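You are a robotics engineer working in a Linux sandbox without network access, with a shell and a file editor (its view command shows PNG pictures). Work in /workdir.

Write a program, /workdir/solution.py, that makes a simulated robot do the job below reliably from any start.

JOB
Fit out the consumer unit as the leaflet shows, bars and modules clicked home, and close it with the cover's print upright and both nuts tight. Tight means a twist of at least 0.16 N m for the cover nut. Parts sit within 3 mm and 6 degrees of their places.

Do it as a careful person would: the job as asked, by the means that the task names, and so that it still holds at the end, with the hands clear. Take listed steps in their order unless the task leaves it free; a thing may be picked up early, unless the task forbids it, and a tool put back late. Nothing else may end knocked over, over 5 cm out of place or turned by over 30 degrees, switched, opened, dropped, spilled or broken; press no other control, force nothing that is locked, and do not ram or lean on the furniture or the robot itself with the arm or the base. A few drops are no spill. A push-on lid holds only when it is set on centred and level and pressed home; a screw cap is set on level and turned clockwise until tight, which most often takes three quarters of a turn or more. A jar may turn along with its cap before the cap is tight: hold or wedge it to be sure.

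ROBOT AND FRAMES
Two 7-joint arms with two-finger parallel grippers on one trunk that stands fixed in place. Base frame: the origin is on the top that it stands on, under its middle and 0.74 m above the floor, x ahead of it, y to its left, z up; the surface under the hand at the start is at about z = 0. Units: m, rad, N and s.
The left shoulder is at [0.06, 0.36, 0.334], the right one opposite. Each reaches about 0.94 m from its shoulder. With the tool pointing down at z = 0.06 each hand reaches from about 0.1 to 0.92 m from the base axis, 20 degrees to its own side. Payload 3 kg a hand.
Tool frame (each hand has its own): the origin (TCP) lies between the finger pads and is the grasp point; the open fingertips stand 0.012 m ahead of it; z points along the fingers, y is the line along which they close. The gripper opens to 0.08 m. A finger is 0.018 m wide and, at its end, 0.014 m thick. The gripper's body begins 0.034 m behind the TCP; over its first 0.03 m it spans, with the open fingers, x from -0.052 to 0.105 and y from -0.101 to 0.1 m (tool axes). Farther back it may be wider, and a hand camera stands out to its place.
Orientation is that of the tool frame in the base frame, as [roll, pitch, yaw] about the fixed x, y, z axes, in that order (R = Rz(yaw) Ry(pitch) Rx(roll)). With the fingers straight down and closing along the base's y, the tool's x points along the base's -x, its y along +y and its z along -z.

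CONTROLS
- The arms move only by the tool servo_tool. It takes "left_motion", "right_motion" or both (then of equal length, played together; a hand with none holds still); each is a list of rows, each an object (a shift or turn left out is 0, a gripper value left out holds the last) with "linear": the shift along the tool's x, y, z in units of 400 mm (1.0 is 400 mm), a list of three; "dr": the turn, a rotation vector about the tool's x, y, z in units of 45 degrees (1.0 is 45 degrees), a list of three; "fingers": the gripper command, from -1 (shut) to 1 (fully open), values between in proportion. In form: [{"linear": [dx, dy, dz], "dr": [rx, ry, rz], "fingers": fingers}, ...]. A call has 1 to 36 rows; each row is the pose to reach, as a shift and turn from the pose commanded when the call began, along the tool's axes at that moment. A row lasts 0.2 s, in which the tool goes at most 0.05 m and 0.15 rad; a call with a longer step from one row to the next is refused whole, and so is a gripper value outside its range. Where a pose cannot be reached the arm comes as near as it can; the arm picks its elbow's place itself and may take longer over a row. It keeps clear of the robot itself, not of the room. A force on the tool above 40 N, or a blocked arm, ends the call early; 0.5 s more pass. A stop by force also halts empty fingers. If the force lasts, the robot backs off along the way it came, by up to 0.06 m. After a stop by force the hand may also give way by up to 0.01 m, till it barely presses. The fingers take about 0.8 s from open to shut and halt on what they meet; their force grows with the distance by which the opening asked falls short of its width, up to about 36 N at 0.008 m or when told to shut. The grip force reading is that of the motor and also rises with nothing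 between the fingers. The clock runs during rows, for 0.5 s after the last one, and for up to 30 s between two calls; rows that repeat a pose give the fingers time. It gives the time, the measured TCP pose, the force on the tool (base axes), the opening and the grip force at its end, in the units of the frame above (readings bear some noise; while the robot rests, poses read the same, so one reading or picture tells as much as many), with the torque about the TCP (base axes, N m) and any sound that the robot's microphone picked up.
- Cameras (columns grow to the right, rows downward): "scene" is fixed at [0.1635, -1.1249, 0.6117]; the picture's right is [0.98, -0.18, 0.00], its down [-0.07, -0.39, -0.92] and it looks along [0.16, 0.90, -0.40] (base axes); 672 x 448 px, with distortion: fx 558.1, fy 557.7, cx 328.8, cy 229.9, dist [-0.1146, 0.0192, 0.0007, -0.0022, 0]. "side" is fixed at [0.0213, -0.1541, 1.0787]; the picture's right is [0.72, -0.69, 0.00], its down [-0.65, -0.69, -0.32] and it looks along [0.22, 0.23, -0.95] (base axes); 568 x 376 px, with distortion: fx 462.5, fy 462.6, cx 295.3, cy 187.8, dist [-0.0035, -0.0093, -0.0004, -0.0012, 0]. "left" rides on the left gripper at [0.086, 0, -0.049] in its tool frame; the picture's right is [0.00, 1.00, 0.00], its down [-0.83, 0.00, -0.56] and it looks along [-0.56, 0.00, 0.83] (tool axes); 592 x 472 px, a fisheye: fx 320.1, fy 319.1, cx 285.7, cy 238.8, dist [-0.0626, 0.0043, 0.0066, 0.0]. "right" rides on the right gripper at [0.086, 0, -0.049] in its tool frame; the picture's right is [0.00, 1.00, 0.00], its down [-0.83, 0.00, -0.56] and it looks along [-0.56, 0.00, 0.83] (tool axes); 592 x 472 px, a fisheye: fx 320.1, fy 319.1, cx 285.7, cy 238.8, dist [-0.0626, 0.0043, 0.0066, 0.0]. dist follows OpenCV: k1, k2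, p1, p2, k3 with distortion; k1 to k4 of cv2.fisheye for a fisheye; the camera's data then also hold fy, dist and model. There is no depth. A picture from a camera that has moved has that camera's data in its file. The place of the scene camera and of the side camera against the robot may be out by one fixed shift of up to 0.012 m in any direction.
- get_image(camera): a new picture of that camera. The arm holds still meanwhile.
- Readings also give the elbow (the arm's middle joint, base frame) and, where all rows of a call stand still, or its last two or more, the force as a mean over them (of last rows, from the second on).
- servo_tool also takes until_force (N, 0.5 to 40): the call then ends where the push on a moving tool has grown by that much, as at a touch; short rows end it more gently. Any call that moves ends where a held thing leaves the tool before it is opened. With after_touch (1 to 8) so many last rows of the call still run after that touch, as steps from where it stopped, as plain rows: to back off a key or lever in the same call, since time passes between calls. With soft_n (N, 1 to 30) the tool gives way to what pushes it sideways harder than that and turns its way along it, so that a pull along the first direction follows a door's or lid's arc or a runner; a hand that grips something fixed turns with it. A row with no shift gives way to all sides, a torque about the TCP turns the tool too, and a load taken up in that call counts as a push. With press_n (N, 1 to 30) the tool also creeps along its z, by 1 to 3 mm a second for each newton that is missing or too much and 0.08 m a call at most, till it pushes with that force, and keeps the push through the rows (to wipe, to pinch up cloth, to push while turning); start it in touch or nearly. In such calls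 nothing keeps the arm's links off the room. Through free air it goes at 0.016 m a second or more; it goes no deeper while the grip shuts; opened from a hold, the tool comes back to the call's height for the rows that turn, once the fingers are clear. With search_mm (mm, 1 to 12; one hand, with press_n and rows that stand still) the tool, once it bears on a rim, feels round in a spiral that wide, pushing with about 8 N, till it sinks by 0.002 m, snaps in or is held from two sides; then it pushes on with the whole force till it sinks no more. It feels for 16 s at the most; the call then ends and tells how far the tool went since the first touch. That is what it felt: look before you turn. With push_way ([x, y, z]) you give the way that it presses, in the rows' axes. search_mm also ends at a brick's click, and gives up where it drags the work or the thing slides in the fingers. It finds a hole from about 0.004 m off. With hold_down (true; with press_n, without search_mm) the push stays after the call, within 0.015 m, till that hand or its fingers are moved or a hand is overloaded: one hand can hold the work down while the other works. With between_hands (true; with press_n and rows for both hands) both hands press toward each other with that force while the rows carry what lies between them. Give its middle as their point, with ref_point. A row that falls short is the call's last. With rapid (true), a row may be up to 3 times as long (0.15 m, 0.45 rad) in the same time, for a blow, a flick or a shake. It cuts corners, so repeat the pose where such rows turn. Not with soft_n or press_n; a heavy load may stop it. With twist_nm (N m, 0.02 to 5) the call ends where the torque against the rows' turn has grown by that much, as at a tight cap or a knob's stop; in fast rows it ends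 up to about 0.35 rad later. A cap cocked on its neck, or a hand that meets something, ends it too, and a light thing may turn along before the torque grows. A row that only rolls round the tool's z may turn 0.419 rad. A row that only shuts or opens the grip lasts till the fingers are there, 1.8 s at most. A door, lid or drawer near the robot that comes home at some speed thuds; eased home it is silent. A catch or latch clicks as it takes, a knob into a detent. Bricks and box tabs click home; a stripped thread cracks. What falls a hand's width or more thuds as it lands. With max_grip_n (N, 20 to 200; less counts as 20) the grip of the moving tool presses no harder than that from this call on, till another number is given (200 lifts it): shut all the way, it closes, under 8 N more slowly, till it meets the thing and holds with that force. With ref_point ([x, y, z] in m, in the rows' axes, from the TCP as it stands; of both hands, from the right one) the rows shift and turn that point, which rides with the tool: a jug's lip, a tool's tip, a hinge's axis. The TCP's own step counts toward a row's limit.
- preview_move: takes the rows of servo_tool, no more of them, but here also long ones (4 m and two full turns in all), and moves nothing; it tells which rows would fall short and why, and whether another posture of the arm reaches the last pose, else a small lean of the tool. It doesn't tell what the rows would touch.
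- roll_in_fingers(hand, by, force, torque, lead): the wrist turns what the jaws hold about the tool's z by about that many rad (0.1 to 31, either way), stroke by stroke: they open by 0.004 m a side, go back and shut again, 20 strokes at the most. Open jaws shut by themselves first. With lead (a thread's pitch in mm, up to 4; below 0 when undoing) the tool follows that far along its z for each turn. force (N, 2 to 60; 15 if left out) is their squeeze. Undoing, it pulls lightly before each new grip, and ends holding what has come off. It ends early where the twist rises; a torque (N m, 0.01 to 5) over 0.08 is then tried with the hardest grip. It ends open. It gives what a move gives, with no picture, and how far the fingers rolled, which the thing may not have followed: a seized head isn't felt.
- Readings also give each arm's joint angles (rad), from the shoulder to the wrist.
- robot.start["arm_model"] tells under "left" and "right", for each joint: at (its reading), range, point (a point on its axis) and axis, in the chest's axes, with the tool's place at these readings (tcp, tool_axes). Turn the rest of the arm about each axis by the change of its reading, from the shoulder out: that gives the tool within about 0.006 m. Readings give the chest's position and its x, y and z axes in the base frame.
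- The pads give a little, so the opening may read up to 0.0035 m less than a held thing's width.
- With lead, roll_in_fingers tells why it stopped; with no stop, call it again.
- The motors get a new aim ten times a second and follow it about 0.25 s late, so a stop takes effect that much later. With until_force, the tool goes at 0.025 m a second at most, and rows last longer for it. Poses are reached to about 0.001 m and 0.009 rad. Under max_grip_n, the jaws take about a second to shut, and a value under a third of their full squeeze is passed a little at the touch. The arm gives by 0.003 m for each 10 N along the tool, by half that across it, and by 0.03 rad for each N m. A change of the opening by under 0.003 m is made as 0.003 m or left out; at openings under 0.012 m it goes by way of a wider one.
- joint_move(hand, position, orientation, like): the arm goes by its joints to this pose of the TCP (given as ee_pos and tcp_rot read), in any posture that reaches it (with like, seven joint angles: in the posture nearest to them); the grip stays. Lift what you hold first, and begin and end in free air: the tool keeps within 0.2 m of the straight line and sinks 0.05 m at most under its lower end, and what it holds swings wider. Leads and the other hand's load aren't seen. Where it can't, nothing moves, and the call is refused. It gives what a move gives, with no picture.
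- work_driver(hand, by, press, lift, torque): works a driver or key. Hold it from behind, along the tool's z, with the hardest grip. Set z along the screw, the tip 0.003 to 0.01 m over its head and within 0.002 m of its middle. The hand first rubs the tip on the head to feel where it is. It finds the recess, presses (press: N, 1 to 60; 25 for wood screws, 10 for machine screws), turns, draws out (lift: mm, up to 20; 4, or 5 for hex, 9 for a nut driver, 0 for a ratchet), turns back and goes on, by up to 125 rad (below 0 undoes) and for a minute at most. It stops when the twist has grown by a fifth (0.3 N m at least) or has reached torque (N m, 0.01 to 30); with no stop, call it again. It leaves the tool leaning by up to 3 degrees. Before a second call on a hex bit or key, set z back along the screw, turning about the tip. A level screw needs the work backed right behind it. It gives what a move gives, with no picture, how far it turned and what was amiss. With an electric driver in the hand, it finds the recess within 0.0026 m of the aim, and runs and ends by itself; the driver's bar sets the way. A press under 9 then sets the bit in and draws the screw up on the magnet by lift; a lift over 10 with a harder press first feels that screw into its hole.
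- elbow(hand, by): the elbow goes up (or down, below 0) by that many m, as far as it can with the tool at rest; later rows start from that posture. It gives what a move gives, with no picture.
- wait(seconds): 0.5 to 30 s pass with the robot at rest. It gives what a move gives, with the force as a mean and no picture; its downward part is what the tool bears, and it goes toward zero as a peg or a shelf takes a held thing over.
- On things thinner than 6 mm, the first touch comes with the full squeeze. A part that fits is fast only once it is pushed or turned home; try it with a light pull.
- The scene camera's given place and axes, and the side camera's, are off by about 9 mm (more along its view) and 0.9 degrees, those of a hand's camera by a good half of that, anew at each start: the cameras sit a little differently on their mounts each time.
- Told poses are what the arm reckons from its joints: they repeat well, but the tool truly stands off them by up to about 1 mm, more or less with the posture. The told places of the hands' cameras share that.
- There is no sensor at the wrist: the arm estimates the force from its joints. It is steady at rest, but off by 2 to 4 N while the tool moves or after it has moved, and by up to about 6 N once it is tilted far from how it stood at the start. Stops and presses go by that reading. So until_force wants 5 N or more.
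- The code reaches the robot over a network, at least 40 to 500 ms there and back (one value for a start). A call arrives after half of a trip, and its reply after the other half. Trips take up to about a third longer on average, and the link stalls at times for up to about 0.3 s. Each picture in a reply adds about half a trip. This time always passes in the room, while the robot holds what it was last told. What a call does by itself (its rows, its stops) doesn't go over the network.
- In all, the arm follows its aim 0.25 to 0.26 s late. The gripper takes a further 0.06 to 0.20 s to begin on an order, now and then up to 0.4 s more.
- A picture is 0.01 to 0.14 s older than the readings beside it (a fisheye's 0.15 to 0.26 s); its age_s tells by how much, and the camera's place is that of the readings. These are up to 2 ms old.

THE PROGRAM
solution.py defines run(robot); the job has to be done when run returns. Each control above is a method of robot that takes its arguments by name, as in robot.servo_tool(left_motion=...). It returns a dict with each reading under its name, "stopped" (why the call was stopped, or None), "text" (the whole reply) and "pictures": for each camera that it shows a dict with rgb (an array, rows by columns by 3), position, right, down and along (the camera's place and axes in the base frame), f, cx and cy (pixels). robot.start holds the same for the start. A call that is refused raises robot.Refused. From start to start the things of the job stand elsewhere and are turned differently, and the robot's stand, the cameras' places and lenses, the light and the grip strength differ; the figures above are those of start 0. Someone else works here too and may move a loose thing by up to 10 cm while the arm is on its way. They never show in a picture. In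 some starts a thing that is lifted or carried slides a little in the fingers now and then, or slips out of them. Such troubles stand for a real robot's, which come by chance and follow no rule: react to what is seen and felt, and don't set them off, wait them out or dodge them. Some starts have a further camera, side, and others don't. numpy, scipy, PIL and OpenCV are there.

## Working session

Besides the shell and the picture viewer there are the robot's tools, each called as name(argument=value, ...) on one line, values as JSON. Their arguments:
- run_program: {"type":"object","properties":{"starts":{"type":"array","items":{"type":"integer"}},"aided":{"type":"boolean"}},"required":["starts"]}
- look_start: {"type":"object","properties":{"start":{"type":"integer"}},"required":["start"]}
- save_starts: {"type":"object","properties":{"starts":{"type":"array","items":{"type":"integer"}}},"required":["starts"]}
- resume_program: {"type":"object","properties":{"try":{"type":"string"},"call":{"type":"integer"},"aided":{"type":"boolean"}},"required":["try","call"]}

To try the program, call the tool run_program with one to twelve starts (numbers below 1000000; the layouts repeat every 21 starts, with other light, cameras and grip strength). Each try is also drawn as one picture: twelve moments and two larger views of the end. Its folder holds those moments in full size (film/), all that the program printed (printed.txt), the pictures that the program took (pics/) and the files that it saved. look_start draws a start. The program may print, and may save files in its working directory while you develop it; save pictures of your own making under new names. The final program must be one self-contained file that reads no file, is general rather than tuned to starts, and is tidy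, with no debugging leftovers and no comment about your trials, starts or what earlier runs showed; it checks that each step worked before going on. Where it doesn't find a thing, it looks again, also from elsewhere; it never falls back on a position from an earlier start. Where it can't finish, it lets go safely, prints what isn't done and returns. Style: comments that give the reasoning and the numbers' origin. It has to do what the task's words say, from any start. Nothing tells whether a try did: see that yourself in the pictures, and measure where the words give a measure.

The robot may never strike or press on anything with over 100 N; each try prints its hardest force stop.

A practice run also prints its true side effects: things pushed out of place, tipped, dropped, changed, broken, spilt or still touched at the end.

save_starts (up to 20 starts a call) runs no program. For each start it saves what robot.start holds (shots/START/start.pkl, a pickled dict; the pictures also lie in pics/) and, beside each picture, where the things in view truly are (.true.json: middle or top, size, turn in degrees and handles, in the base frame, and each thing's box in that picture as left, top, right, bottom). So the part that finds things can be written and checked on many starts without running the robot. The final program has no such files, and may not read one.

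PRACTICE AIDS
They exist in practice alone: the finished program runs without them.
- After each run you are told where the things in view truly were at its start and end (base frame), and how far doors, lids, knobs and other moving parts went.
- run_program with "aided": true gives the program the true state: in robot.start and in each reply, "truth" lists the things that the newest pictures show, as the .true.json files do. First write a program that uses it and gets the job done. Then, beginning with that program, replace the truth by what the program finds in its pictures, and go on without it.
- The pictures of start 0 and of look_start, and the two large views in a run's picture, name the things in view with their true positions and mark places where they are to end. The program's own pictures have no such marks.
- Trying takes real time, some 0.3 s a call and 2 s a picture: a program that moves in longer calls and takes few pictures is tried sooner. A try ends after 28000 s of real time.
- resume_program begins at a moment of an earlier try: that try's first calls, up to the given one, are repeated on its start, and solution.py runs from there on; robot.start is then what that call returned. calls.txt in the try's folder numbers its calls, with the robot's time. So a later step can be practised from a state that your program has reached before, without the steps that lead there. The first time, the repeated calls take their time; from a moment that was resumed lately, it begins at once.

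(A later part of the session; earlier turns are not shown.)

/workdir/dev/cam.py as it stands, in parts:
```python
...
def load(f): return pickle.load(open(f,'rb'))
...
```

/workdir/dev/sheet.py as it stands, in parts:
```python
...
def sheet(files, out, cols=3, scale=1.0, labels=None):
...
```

View /workdir/view/a.png

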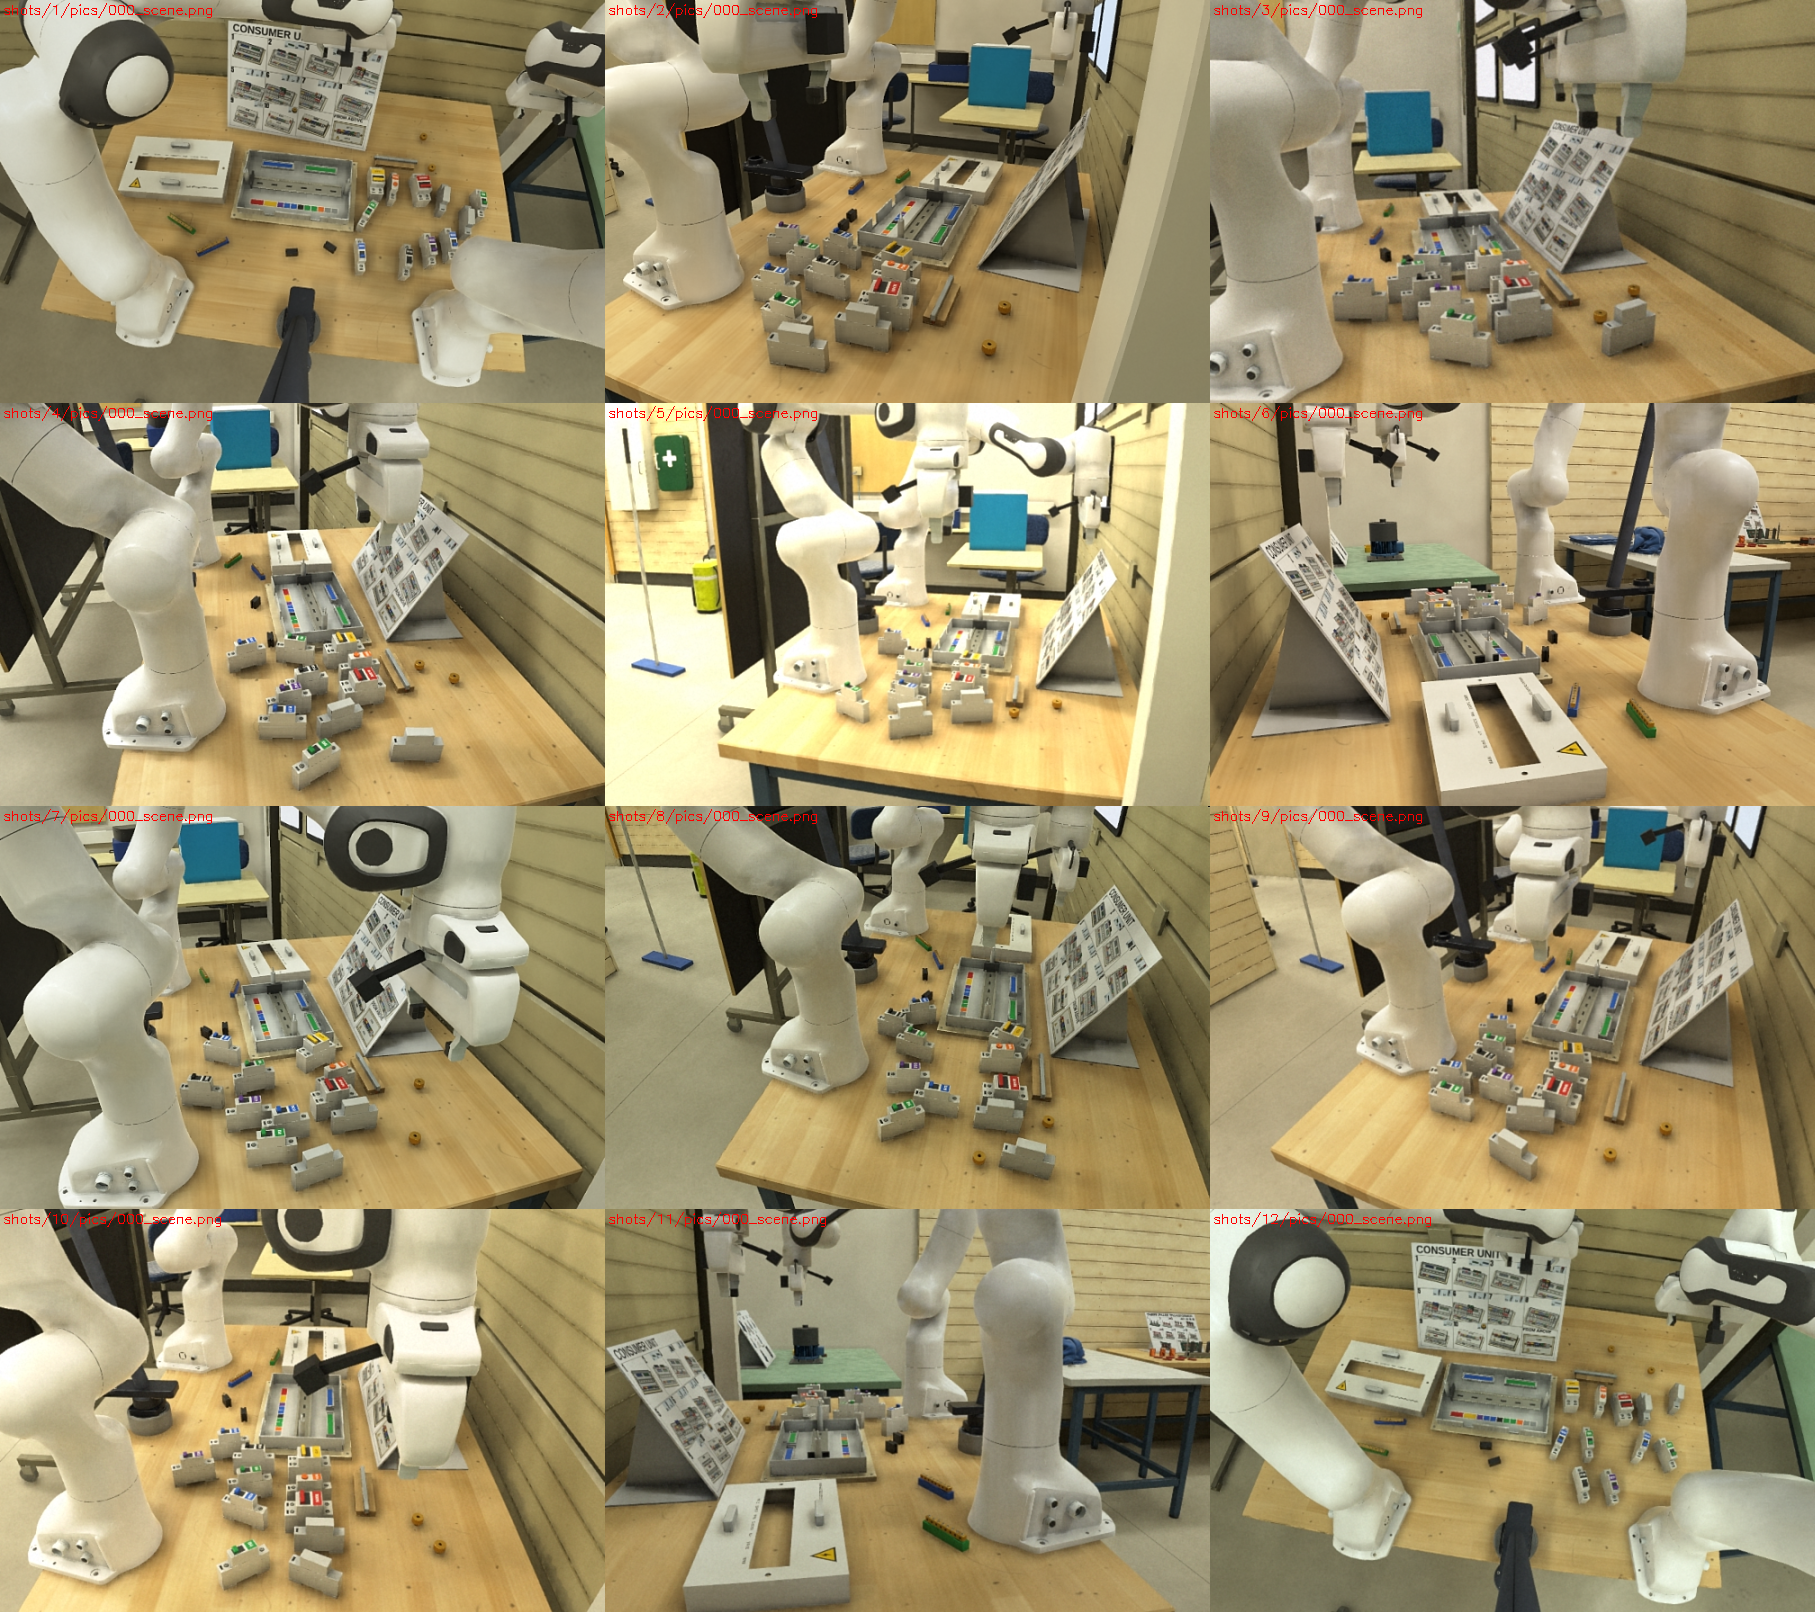

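View /workdir/view/b.png

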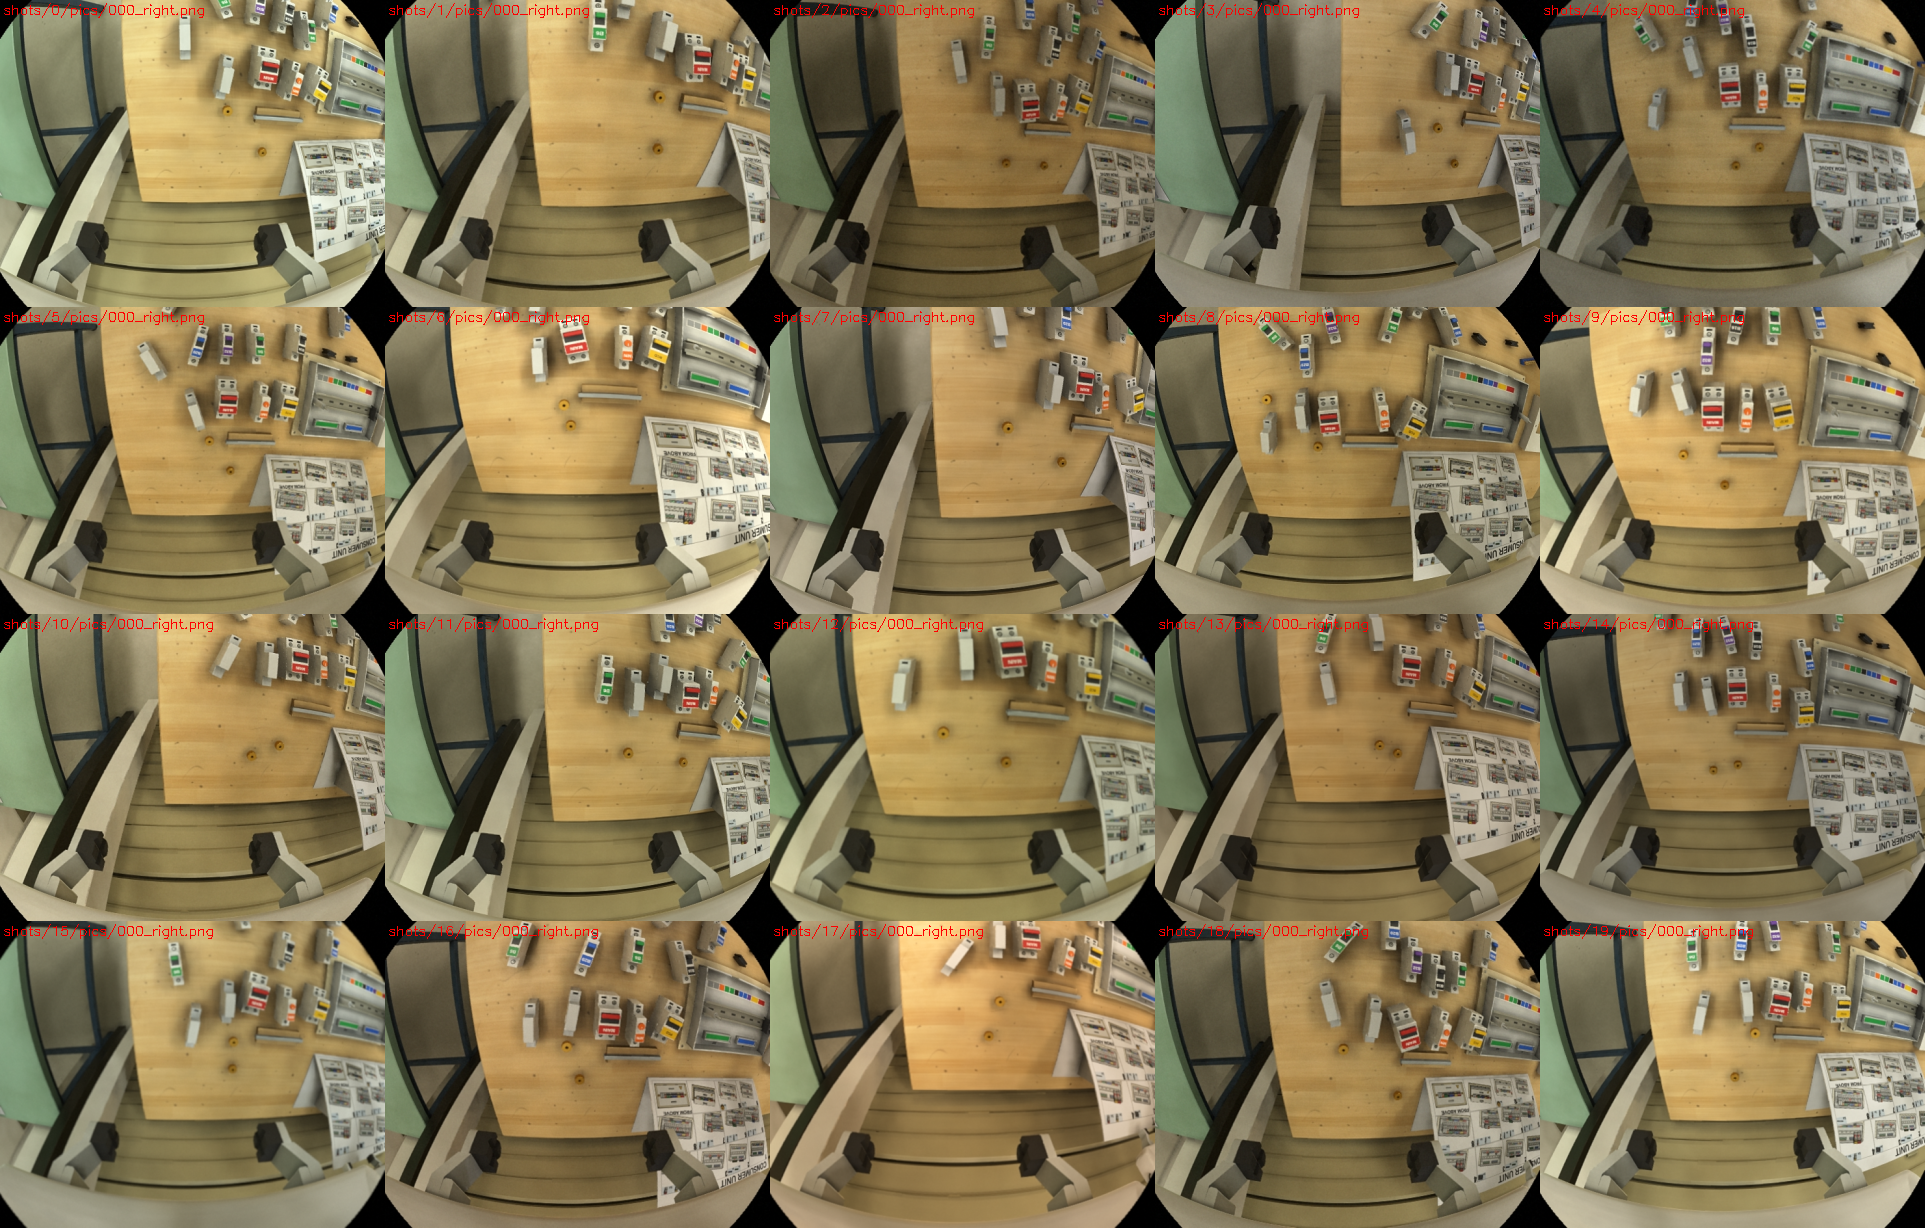

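```bash
cd /workdir; ls; ls dev runs; wc -l dev/*.py; cat dev/lib0.py dev/lib1.py dev/cam.py
```

```text
dev
pics
runs
shots
solution.py
start0
view
dev:
ba0.py
ba1.py
cal0.pkl
cam.py
e1.py
e2.py
e3.py
e4.py
lib0.py
lib1.py
meas.py
sheet.py
truth.py
zoom.py

runs:
002_start1
003_start0
004_start0
005_start0
006_start0
007_start0
008_start0
   17 dev/ba0.py
   77 dev/ba1.py
   25 dev/cam.py
   14 dev/e1.py
   18 dev/e2.py
   17 dev/e3.py
   20 dev/e4.py
   52 dev/lib0.py
   28 dev/lib1.py
   21 dev/meas.py
   18 dev/sheet.py
   11 dev/truth.py
    7 dev/zoom.py
  325 total
import numpy as np, cv2, pickle, time
from scipy.spatial.transform import Rotation as Rot, Slerp
np.set_printoptions(precision=4, suppress=True, linewidth=200)
def Rz(a): return Rot.from_rotvec([0,0,a]).as_matrix()
def Ry(a): return Rot.from_rotvec([0,a,0]).as_matrix()
def Rx(a): return Rot.from_rotvec([a,0,0]).as_matrix()
DOWN=np.diag([-1.,1,-1])
def down(yaw=0,pitch=0): return Rz(yaw)@Ry(pitch)@DOWN
class Bot:
    def __init__(s,robot):
        s.r=robot; s.last=robot.start; s.n=0
    def pose(s,h):
        return np.array(s.last[h+'_ee_pos']), Rot.from_euler('xyz',s.last[h+'_tcp_rot']).as_matrix()
    def force(s,h): return np.array(s.last[h+'_ft_force'])
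    def call(s,name,**k):
        r=getattr(s.r,name)(**k)
        if 'clock' in r: s.last=r
        extra={a:b for a,b in r.items() if not a.startswith(('left_','right_','chest','left j','right j')) and a not in('text','truth','pictures','clock','taken') and b is not None}
        if extra: print('   ',name,extra)
        return r
    def rows(s,h,p,R=None,step=0.04,turn=0.13,fingers=None):
        p0,R0=s.pose(h)
        if R is None: R=R0
        d=R0.T@(np.array(p)-p0); w=Rot.from_matrix(R0.T@R).as_rotvec()
        n=max(1,int(np.ceil(np.linalg.norm(d)/step)),int(np.ceil(np.linalg.norm(w)/turn)))
        out=[]
        for i in range(1,n+1):
            row={'linear':list(d*i/n/0.4),'dr':list(w*i/n/(np.pi/4))}
            if fingers is not None: row['fingers']=fingers
            out.append(row)
        return out
    def go(s,h,p,R=None,step=0.04,turn=0.13,fingers=None,**k):
        while True:
            rows=s.rows(h,p,R,step,turn,fingers)
            r=s.call('servo_tool',**{h+'_motion':rows[:36]},**k)
            if len(rows)<=36 or r['stopped']: return r
    def grip(s,h,w,**k):
        return s.call('servo_tool',**{h+'_motion':[{'fingers':float(np.clip(w/0.04-1,-1,1))}]},**k)
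    def show(s,h,tag=''):
        p,R=s.pose(h); L=s.last
        print(tag,h,'t',L['clock'],'p',p,'rot',np.array(L[h+'_tcp_rot']),'F',L[h+'_ft_force'],'T',L[h+'_ft_torque'],'w',L[h+'_gripper_width'],'g',L[h+'_grip_force'],'q',L[h+'_joint angles'])
    def pic(s,h,tag=None):
        r=s.r.get_image(camera=h); c=dict(r['pictures'][h])
        if h in('left','right'):
            c['tcp'],c['R']=s.pose(h)
        c['truth']=r.get('truth')
        if tag: pickle.dump(c,open(f'{tag}.pkl','wb'))
        return c
CAM=np.array([0.086,0,-0.049]); ALONG=np.array([-0.56,0,0.83])
def look_pose(target,dist,R):
    cam=np.array(target)-R@ALONG*dist
    return cam-R@CAM
class Kin:
    def __init__(s,start,h):
        m=start['arm_model'][h]; o=np.array(start['chest position'])
        s.at=np.array(m['at']); s.lim=np.array(m['range']); s.pt=np.array(m['point'])+o; s.ax=np.array(m['axis']); s.ax/=np.linalg.norm(s.ax,axis=1)[:,None]
        s.tcp=np.array(m['tcp'])+o; s.R=np.array(m['tool_axes']).T; s.sg=1 if h=='right' else -1
    def fk(s,q):
        R=np.eye(3); t=np.zeros(3); P=[]; A=[]
        for i in range(7):
            p=R@s.pt[i]+t; a=R@s.ax[i]; P.append(p); A.append(a)
            D=cv2.Rodrigues(a*(q[i]-s.at[i]))[0]; R=D@R; t=D@(t-p)+p
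        return R@s.tcp+t,R@s.R,np.array(P),np.array(A)
    def ik(s,p,R,q3=0.0,seed=None):
        d=np.array(p[:2])-s.pt[0,:2]; a=s.sg*np.arctan2(d[1],d[0]); yaw=s.sg*np.arctan2(-R[1,0],-R[0,0])
        q7=(a-yaw+0.785+np.pi)%(2*np.pi)-np.pi-0.785
        q=np.array([a-q3,0.3,q3,2.3,0,0.6,q7]) if seed is None else np.array(seed,float)
        fr=[0,1,3,4,5,6]; q[2]=q3
        for _ in range(60):
            x,Q,P,A=s.fk(q); e=np.r_[p-x,0.3*cv2.Rodrigues(R@Q.T)[0].ravel()]
            if np.abs(e).max()<1e-4: return q
            J=np.r_[np.cross(A,x-P).T,0.3*A.T][:,fr]
            dq=np.linalg.solve(J.T@J+1e-5*np.eye(6),J.T@e); q[fr]+=dq*min(1,0.4/np.abs(dq).max())
            q=np.clip(q,s.lim[:,0]+0.02,s.lim[:,1]-0.02)
        return None
def jm(b,h,p,R,q3=0.0):
    q=Kin(b.r.start if 'arm_model' in b.r.start else START,h).ik(np.array(p,float),R,q3)
    print('   ik',q)
    k={} if q is None else {'like':[float(v) for v in q]}
    return b.call('joint_move',hand=h,position=[float(v) for v in p],orientation=[float(v) for v in Rot.from_matrix(R).as_euler('xyz')],**k)
import numpy as np, cv2, pickle
def project(c,P):
    P=np.asarray(P,float); d=P-c['position']
    x=d@c['right']; y=d@c['down']; z=d@c['along']
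    r=np.hypot(x,y); th=np.arctan2(r,z); k=c['dist']; t2=th*th
    td=th*(1+t2*(k[0]+t2*(k[1]+t2*(k[2]+t2*k[3]))))
    s=td/np.maximum(r,1e-12)
    return np.stack([c['f']*x*s+c['cx'],c['fy']*y*s+c['cy']],-1)
def rays(c,uv):
    uv=np.asarray(uv,float); x=(uv[...,0]-c['cx'])/c['f']; y=(uv[...,1]-c['cy'])/c['fy']
    td=np.hypot(x,y); th=td.copy(); k=c['dist']
    for _ in range(8):
        t2=th*th; th=th-(th*(1+t2*(k[0]+t2*(k[1]+t2*(k[2]+t2*k[3]))))-td)/(1+t2*(3*k[0]+t2*(5*k[1]+t2*(7*k[2]+9*t2*k[3]))))
    s=np.sin(th)/np.maximum(td,1e-12)
    return (x*s)[...,None]*c['right']+(y*s)[...,None]*c['down']+np.cos(th)[...,None]*c['along']
def onplane(c,uv,z):
    d=rays(c,uv); t=(z-c['position'][2])/d[...,2]
    return c['position']+d*t[...,None]
def rect(c,o,u,v,w,h,res):
    a,b=np.meshgrid((np.arange(w)-w/2+.5)*res,(np.arange(h)-h/2+.5)*res)
    P=np.array(o)+a[...,None]*np.array(u)+b[...,None]*np.array(v)
    uv=project(c,P).astype(np.float32)
    return cv2.remap(c['rgb'],uv[...,0],uv[...,1],cv2.INTER_CUBIC)
def load(f): return pickle.load(open(f,'rb'))
def save(f,rgb): cv2.imwrite(f,rgb[...,::-1])
```

View /workdir/start0/pics/000_side.png

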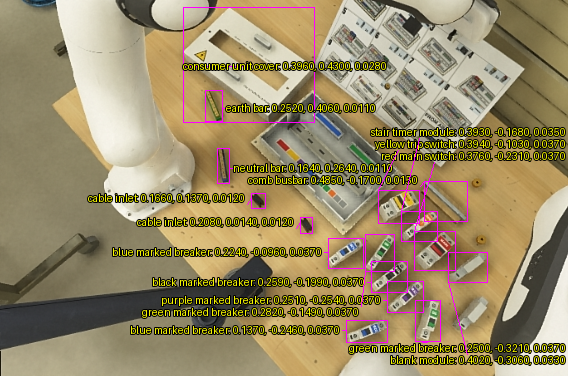

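```bash
cd /workdir; cat dev/sheet.py dev/meas.py dev/ba0.py dev/ba1.py dev/truth.py dev/e2.py dev/e3.py; ls runs/005_start0 runs/007_start0 runs/004_start0; python3 - <<'E'
import sys; sys.path.insert(0,'dev')
from sheet import *; import pickle
fs=[f'runs/005_start0/R{i:02d}.pkl' for i in range(20)]
ims=[pickle.load(open(f,'rb'))['rgb'][...,::-1].copy() for f in fs]
sheet(ims,'view/R.png',5,0.62,[str(i) for i in range(20)])
fs=[f'runs/005_start0/L{i:02d}.pkl' for i in range(22)]
ims=[pickle.load(open(f,'rb'))['rgb'][...,::-1].copy() for f in fs]
sheet(ims,'view/L.png',5,0.62,[str(i) for i in range(22)])
E
```

```text
import cv2, numpy as np, sys, glob
def sheet(files, out, cols=3, scale=1.0, labels=None):
    ims=[]
    for i,f in enumerate(files):
        im=cv2.imread(f) if isinstance(f,str) else f.copy()
        if im is None: im=np.zeros((100,100,3),np.uint8)
        if scale!=1: im=cv2.resize(im,None,fx=scale,fy=scale,interpolation=cv2.INTER_CUBIC if scale>1 else cv2.INTER_AREA)
        lab=labels[i] if labels else (f if isinstance(f,str) else '')
        cv2.putText(im,str(lab)[-40:],(3,14),0,0.45,(0,0,255),1)
        ims.append(im)
    h=max(i.shape[0] for i in ims); w=max(i.shape[1] for i in ims)
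    rows=(len(ims)+cols-1)//cols
    S=np.zeros((rows*h,cols*w,3),np.uint8)
    for k,im in enumerate(ims):
        r,c=divmod(k,cols); S[r*h:r*h+im.shape[0],c*w:c*w+im.shape[1]]=im
    cv2.imwrite(out,S)
if __name__=='__main__':
    sheet(sys.argv[4:],sys.argv[1],int(sys.argv[2]),float(sys.argv[3]))
import sys; sys.path.insert(0,'dev')
from ba0 import *; from zoom import *
X,pose,F=load('dev/cal0.pkl')
C={k:corr(v,X[k[0]]) for k,v in V.items()}
def frame(x,y,yaw):
    a=np.radians(yaw); return np.array([x,y,0.]),np.array([[np.cos(a),-np.sin(a),0],[np.sin(a),np.cos(a),0],[0,0,1]])
def grid(c,fr,plane,val,ar,br,px=600,step=5):
    """plane: 'x','y','z' fixed at val (mm); ar, br ranges in mm of the two other axes"""
    o,R=fr; ax='xyz'.index(plane); oth=[i for i in range(3) if i!=ax]
    res=max(ar[1]-ar[0],br[1]-br[0])/px
    a=np.arange(ar[0],ar[1],res); b=np.arange(br[1],br[0],-res)
    A,B=np.meshgrid(a,b); P=np.zeros(A.shape+(3,)); P[...,ax]=val; P[...,oth[0]]=A; P[...,oth[1]]=B
    uv=project(c,P/1000@R.T+o).astype(np.float32)
    im=cv2.remap(c['rgb'],uv[...,0],uv[...,1],cv2.INTER_CUBIC)[...,::-1].copy()
    for g in np.arange(np.ceil(ar[0]/step)*step,ar[1],step):
        for k in np.arange(np.ceil(br[0]/step)*step,br[1],step):
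            cv2.circle(im,(int(round((g-ar[0])/res)),int(round((br[1]-k)/res))),1,(255,0,255) if g%(2*step) or k%(2*step) else (0,0,255),-1)
        if g%(2*step)==0: cv2.putText(im,str(int(g)),(int((g-ar[0])/res)-10,im.shape[0]-4),0,0.4,(255,0,0),1)
    for k in np.arange(np.ceil(br[0]/step/2)*step*2,br[1],2*step): cv2.putText(im,str(int(k)),(0,int((br[1]-k)/res)+4),0,0.4,(255,0,0),1)
    return im
U=frame(0.3601,0.1004,-90)
import sys; sys.path.insert(0,'dev')
from cam import *; from sheet import sheet
import glob
from scipy.optimize import least_squares
from scipy.spatial.transform import Rotation as Rot
np.set_printoptions(precision=4, suppress=True, linewidth=200)
def corr(c,x):
    d=dict(c); R=c['R']; dR=R@Rot.from_rotvec(x[3:6]).as_matrix()@R.T
    d['position']=c['position']+R@x[:3]
    for k in('right','down','along'): d[k]=dR@c[k]
    return d
V={f[-7:-4]:load(f) for f in sorted(glob.glob('runs/005_start0/[LR]??.pkl'))}
if __name__=='__main__':
    for k in ('L00','L03','R04'):
        c=V[k]; print(c['R'].T@(c['position']-c['tcp']), c['R'].T@c['along'], c['R'].T@c['right'], c['f'],c['cx'],c['cy'],c['dist'])
    ims=[rect(V[k],(0.37,0.09,0.015),(0,-1,0),(-1,0,0),700,440,0.0005)[...,::-1].copy() for k in ('L00','L03','L06','R00','R03','R06')]
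    sheet(ims,'view/a.png',2)
import sys; sys.path.insert(0,'dev')
from ba0 import *
from scipy.ndimage import map_coordinates, gaussian_filter1d
pitch=0.0182
F=[]
cells=[(-5.5,2),(-3.5,2)]+[(-2+i,1) for i in range(9)]
for c,n in cells: F.append([c*pitch,-0.0555,0.015,n*pitch-0.0025,0.014])
for i in range(6): F.append([(i-2.5)*0.0414,0,0.016,0.016,0.005])
F+= [[-0.063,0.0655,0.017,0.087,0.014],[0.063,0.0655,0.017,0.087,0.014]]
F=np.array(F)
def W(pose,P):
    x,y,a=pose; c,s=np.cos(a),np.sin(a); P=np.asarray(P,float)
    return np.stack([x+c*P[...,0]-s*P[...,1],y+s*P[...,0]+c*P[...,1],P[...,2]],-1)
def sample(c,P):
    uv=project(c,P).astype(np.float32); sh=uv.shape[:-1]
    uv=uv.reshape(-1,sh[-1],2)
    return cv2.remap(c['lin'],uv[...,0],uv[...,1],cv2.INTER_CUBIC).reshape(*sh,3)
for c in V.values(): c['lin']=c['rgb'].astype(np.float32)
def coarse(c,pose):
    res=0.001
    a,b=np.meshgrid(np.arange(-160,161)*res,np.arange(-110,111)*res)
    im=sample(c,W(pose,np.stack([a,b,0*a+0.015],-1)))
    sat=(im.max(-1)-im.min(-1))/(im.max(-1)+10)
    T=np.zeros_like(sat)
    for i,f in enumerate(F):
        if i in(5,9,10) or 11<=i<17: continue
        T[(abs(a-f[0])<f[3]/2)&(abs(b-f[1])<f[4]/2)]=1
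    m=cv2.matchTemplate(sat.astype(np.float32),T[25:-25,25:-25].astype(np.float32),cv2.TM_CCOEFF_NORMED)
    j,i=np.unravel_index(m.argmax(),m.shape)
    return np.array([i-25,j-25,0])*res
def meas(c,pose,f,sh,rng):
    s=np.linspace(-rng,rng,41); out=[]; q=[]
    for ax in(0,1):
        for sg in(-1,1):
            t=np.linspace(-0.3,0.3,7)*f[4-ax]
            P=np.zeros((7,41,3))+f[:3]+sh
            P[...,ax]+=sg*(f[3+ax]/2+s)[None]; P[...,1-ax]+=t[:,None]
            pr=sample(c,W(pose,P)).mean(0)
            cen=sample(c,W(pose,(f[:3]+sh)[None,None]))[0,0]
            d=np.linalg.norm(pr-cen,axis=1); g=gaussian_filter1d(d,2,order=1,mode='nearest')
            k=g.argmax()
            if k in(0,40): return None
            o=0.5*(g[k-1]-g[k+1])/(g[k-1]-2*g[k]+g[k+1])
            out.append(sg*(f[3+ax]/2+s[k]+o*(s[1]-s[0]))); q.append(g[k])
    if min(q)<0.5: return None
    ctr=f[:3]+sh+[(out[0]+out[1])/2,(out[2]+out[3])/2,0]
    uv=project(c,W(pose,ctr))
    if not(10<uv[0]<582 and 10<uv[1]<330): return None
    return uv,(out[1]-out[0],out[3]-out[2])
pose=np.array([0.3575,0.097,-np.pi/2]); X={'L':np.zeros(6),'R':np.zeros(6)}
keys=[f'L{i:02d}' for i in list(range(10))+[12]]+[f'R{i:02d}' for i in range(9)]
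for it in range(3):
    obs=[]
    for k in keys:
        c=corr(V[k],X[k[0]]); sh=coarse(c,pose) if it==0 else np.zeros(3)
        for i,f in enumerate(F):
            m=meas(c,pose,f,sh,0.003 if it==0 else 0.002)
            if m is not None: obs.append((k,i,m[0],m[1]))
    def res(x):
        P=x[12:].reshape(-1,3); o=[]
        for k in keys:
            c=corr(V[k],x[:6] if k[0]=='L' else x[6:12]); ob=[b for b in obs if b[0]==k]
            o.append((project(c,P[[b[1] for b in ob]])-np.array([b[2] for b in ob])).ravel())
        return np.concatenate(o)
    r=least_squares(res,np.r_[X['L'],X['R'],W(pose,F[:,:3]).ravel()],loss='soft_l1',f_scale=0.4,x_scale=0.001)
    X={'L':r.x[:6],'R':r.x[6:12]}; P=r.x[12:].reshape(-1,3)
    d=P[10]-P[0]+P[16]-P[11]; pose=np.array([*P[11:17,:2].mean(0),np.arctan2(d[1],d[0])])
    c,s=np.cos(pose[2]),np.sin(pose[2]); D=P[:,:2]-pose[:2]
    F[:,0]=D@[c,s]; F[:,1]=D@[-s,c]; F[:,2]=P[:,2]
    for i in range(len(F)): F[i,3:]=np.median([b[3] for b in obs if b[1]==i],0)
    print(len(obs),np.median(abs(r.fun)),X,pose,np.degrees(pose[2]))
print(F*1000)
j=0
for k in keys:
    n=2*len([b for b in obs if b[0]==k]); e=r.fun[j:j+n].reshape(-1,2); j+=n
    print(k,n//2,np.median(e,0),np.median(abs(e-np.median(e,0))), V[k]['R'].T@(V[k]['position']-V[k]['tcp']))
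pickle.dump((X,pose,F),open('dev/cal0.pkl','wb'))
import json,glob,collections,numpy as np
A=collections.defaultdict(list)
for s in range(21):
    seen={}
    for f in glob.glob(f'shots/{s}/pics/*.true.json'):
        for t in json.load(open(f))['things']:
            seen[(t['name'],tuple(t['centre']) if 'centre' in t else str(t))]=t
    for (n,c),t in seen.items(): A[n].append((s,t))
for n,l in A.items():
    c=np.array([t['centre'] for s,t in l]); y=np.array([t['yaw'] for s,t in l])
    print(n,len(l),l[0][1]['size'],'x',c[:,0].min(),c[:,0].max(),'y',c[:,1].min(),c[:,1].max(),'yaw',y.min(),y.max(), set(k for s,t in l for k in t))
def run(robot):
    b=Bot(robot)
    def shot(h,tgt,d,yaw,pitch,tag):
        R=down(np.radians(yaw),np.radians(pitch)); p=look_pose(tgt,d,R)
        b.go(h,p,R); b.call('wait',seconds=0.5); b.show(h,tag); b.pic(h,tag)
    h='left'; k=0
    b.go(h,[0.40,0.1,0.30],down())
    for yaw,pitch,tgt,d in [(0,34,(0.37,0.09,0.01),0.26),(0,10,(0.37,0.09,0.01),0.24),(-45,20,(0.37,0.09,0.01),0.24),(-90,34,(0.37,0.09,0.01),0.24),(-90,0,(0.37,0.09,0.01),0.26),(-135,20,(0.37,0.09,0.01),0.26),(-170,0,(0.35,0.09,0.01),0.30),(-170,-10,(0.30,0.09,0.01),0.24),
                            (-90,0,(0.37,0.2,0.02),0.19),(-90,0,(0.37,0.0,0.02),0.19),(0,-15,(0.30,0.15,0.02),0.17),(0,-15,(0.30,0.02,0.02),0.17),(0,0,(0.43,0.15,0.02),0.18),
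                            (0,0,(0.40,0.43,0.05),0.28),(-60,20,(0.40,0.43,0.05),0.24),(-90,0,(0.40,0.43,0.05),0.22),(-90,34,(0.40,0.36,0.05),0.2),(-160,0,(0.40,0.43,0.05),0.22),
                            (-150,0,(0.252,0.406,0.01),0.16),(-110,10,(0.252,0.406,0.01),0.16),(-120,0,(0.208,0.014,0.01),0.15),(-170,-10,(0.208,0.014,0.01),0.15)]:
        shot(h,tgt,d,yaw,pitch,f'L{k:02d}'); k+=1
    b.go(h,[0.3,0.1,0.3],down(-1.5)); b.go(h,[0.35,0.45,0.3],down(-1.0))
    h='right'; k=0
    for yaw,pitch,tgt,d in [(0,34,(0.37,0.0,0.01),0.28),(0,10,(0.37,0.09,0.01),0.24),(45,20,(0.37,0.09,0.01),0.24),(90,34,(0.37,0.09,0.01),0.24),(90,0,(0.37,0.09,0.01),0.26),(135,20,(0.37,0.09,0.01),0.26),(170,0,(0.35,0.09,0.01),0.30),
                            (90,0,(0.37,0.2,0.02),0.19),(90,0,(0.37,0.0,0.02),0.19),
                            (90,34,(0.39,-0.17,0.06),0.2),(90,0,(0.39,-0.17,0.06),0.17),(90,-20,(0.402,-0.306,0.03),0.17),(90,-20,(0.25,-0.1,0.03),0.2),(0,0,(0.39,-0.2,0.06),0.17),(0,0,(0.485,-0.17,0.02),0.2),(90,0,(0.485,-0.17,0.02),0.17),(90,30,(0.52,-0.22,0.01),0.17),(160,0,(0.485,-0.17,0.02),0.19),(160,0,(0.39,-0.2,0.06),0.2),(90,34,(0.33,-0.25,0.05),0.33)]:
        shot(h,tgt,d,yaw,pitch,f'R{k:02d}'); k+=1
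def run(robot):
    b=Bot(robot); D=np.radians
    jm(b,'left',[0.3,0.6,0.35],down(D(0))); b.show('left')
    h='right'
    R=down(D(88)); jm(b,h,[0.376,-0.231,0.12],R); b.show(h); b.grip(h,0.056); b.show(h)
    b.go(h,[0.376,-0.231,0.10],R); b.show(h);b.pic(h,'p0')
    b.go(h,[0.376,-0.231,0.060],R,step=0.02); b.show(h); b.pic(h,'p1')
    b.grip(h,0); b.show(h,'gripped'); b.pic(h,'p2')
    b.go(h,[0.376,-0.231,0.17],R); b.show(h); b.pic(h,'p3')
    R=down(D(90)); jm(b,h,[0.360,0.1995-0.002,0.17],R); b.show(h); b.pic(h,'p4')
    b.go(h,[0.360,0.1995-0.002,0.095],R,step=0.02); b.show(h); b.pic(h,'p5')
    b.go(h,[0.360,0.1995-0.0005,0.095],R,step=0.02); b.show(h)
    for z in np.arange(0.092,0.074,-0.002):
        r=b.go(h,[0.360,0.1995-0.0005,z],R); b.show(h,f'z {z:.3f}')
        if b.force(h)[2]>28: break
    b.pic(h,'p6')
    b.grip(h,0.056); b.show(h); b.go(h,[0.36,0.19,0.15]); b.pic(h,'p7')
runs/004_start0:
a0.pkl
calls.txt
film
film.png
l0.pkl
l1.pkl
l2.pkl
l3.pkl
l4.pkl
l5.pkl
l6.pkl
l7.pkl
l8.pkl
pics
printed.txt
solution.py
u10.pkl
u11.pkl
u9.pkl

runs/005_start0:
L00.pkl
L01.pkl
L02.pkl
L03.pkl
L04.pkl
L05.pkl
L06.pkl
L07.pkl
L08.pkl
L09.pkl
L10.pkl
L11.pkl
L12.pkl
L13.pkl
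L14.pkl
L15.pkl
L16.pkl
L17.pkl
L18.pkl
L19.pkl
L20.pkl
L21.pkl
R00.pkl
R01.pkl
R02.pkl
R03.pkl
R04.pkl
R05.pkl
R06.pkl
R07.pkl
R08.pkl
R09.pkl
R10.pkl
R11.pkl
R12.pkl
R13.pkl
R14.pkl
R15.pkl
R16.pkl
R17.pkl
R18.pkl
R19.pkl
calls.txt
film
film.png
pics
printed.txt
solution.py

runs/007_start0:
calls.txt
film
film.png
p0.pkl
p1.pkl
p2.pkl
p3.pkl
p4.pkl
p5.pkl
p6.pkl
p7.pkl
pics
printed.txt
solution.py
```

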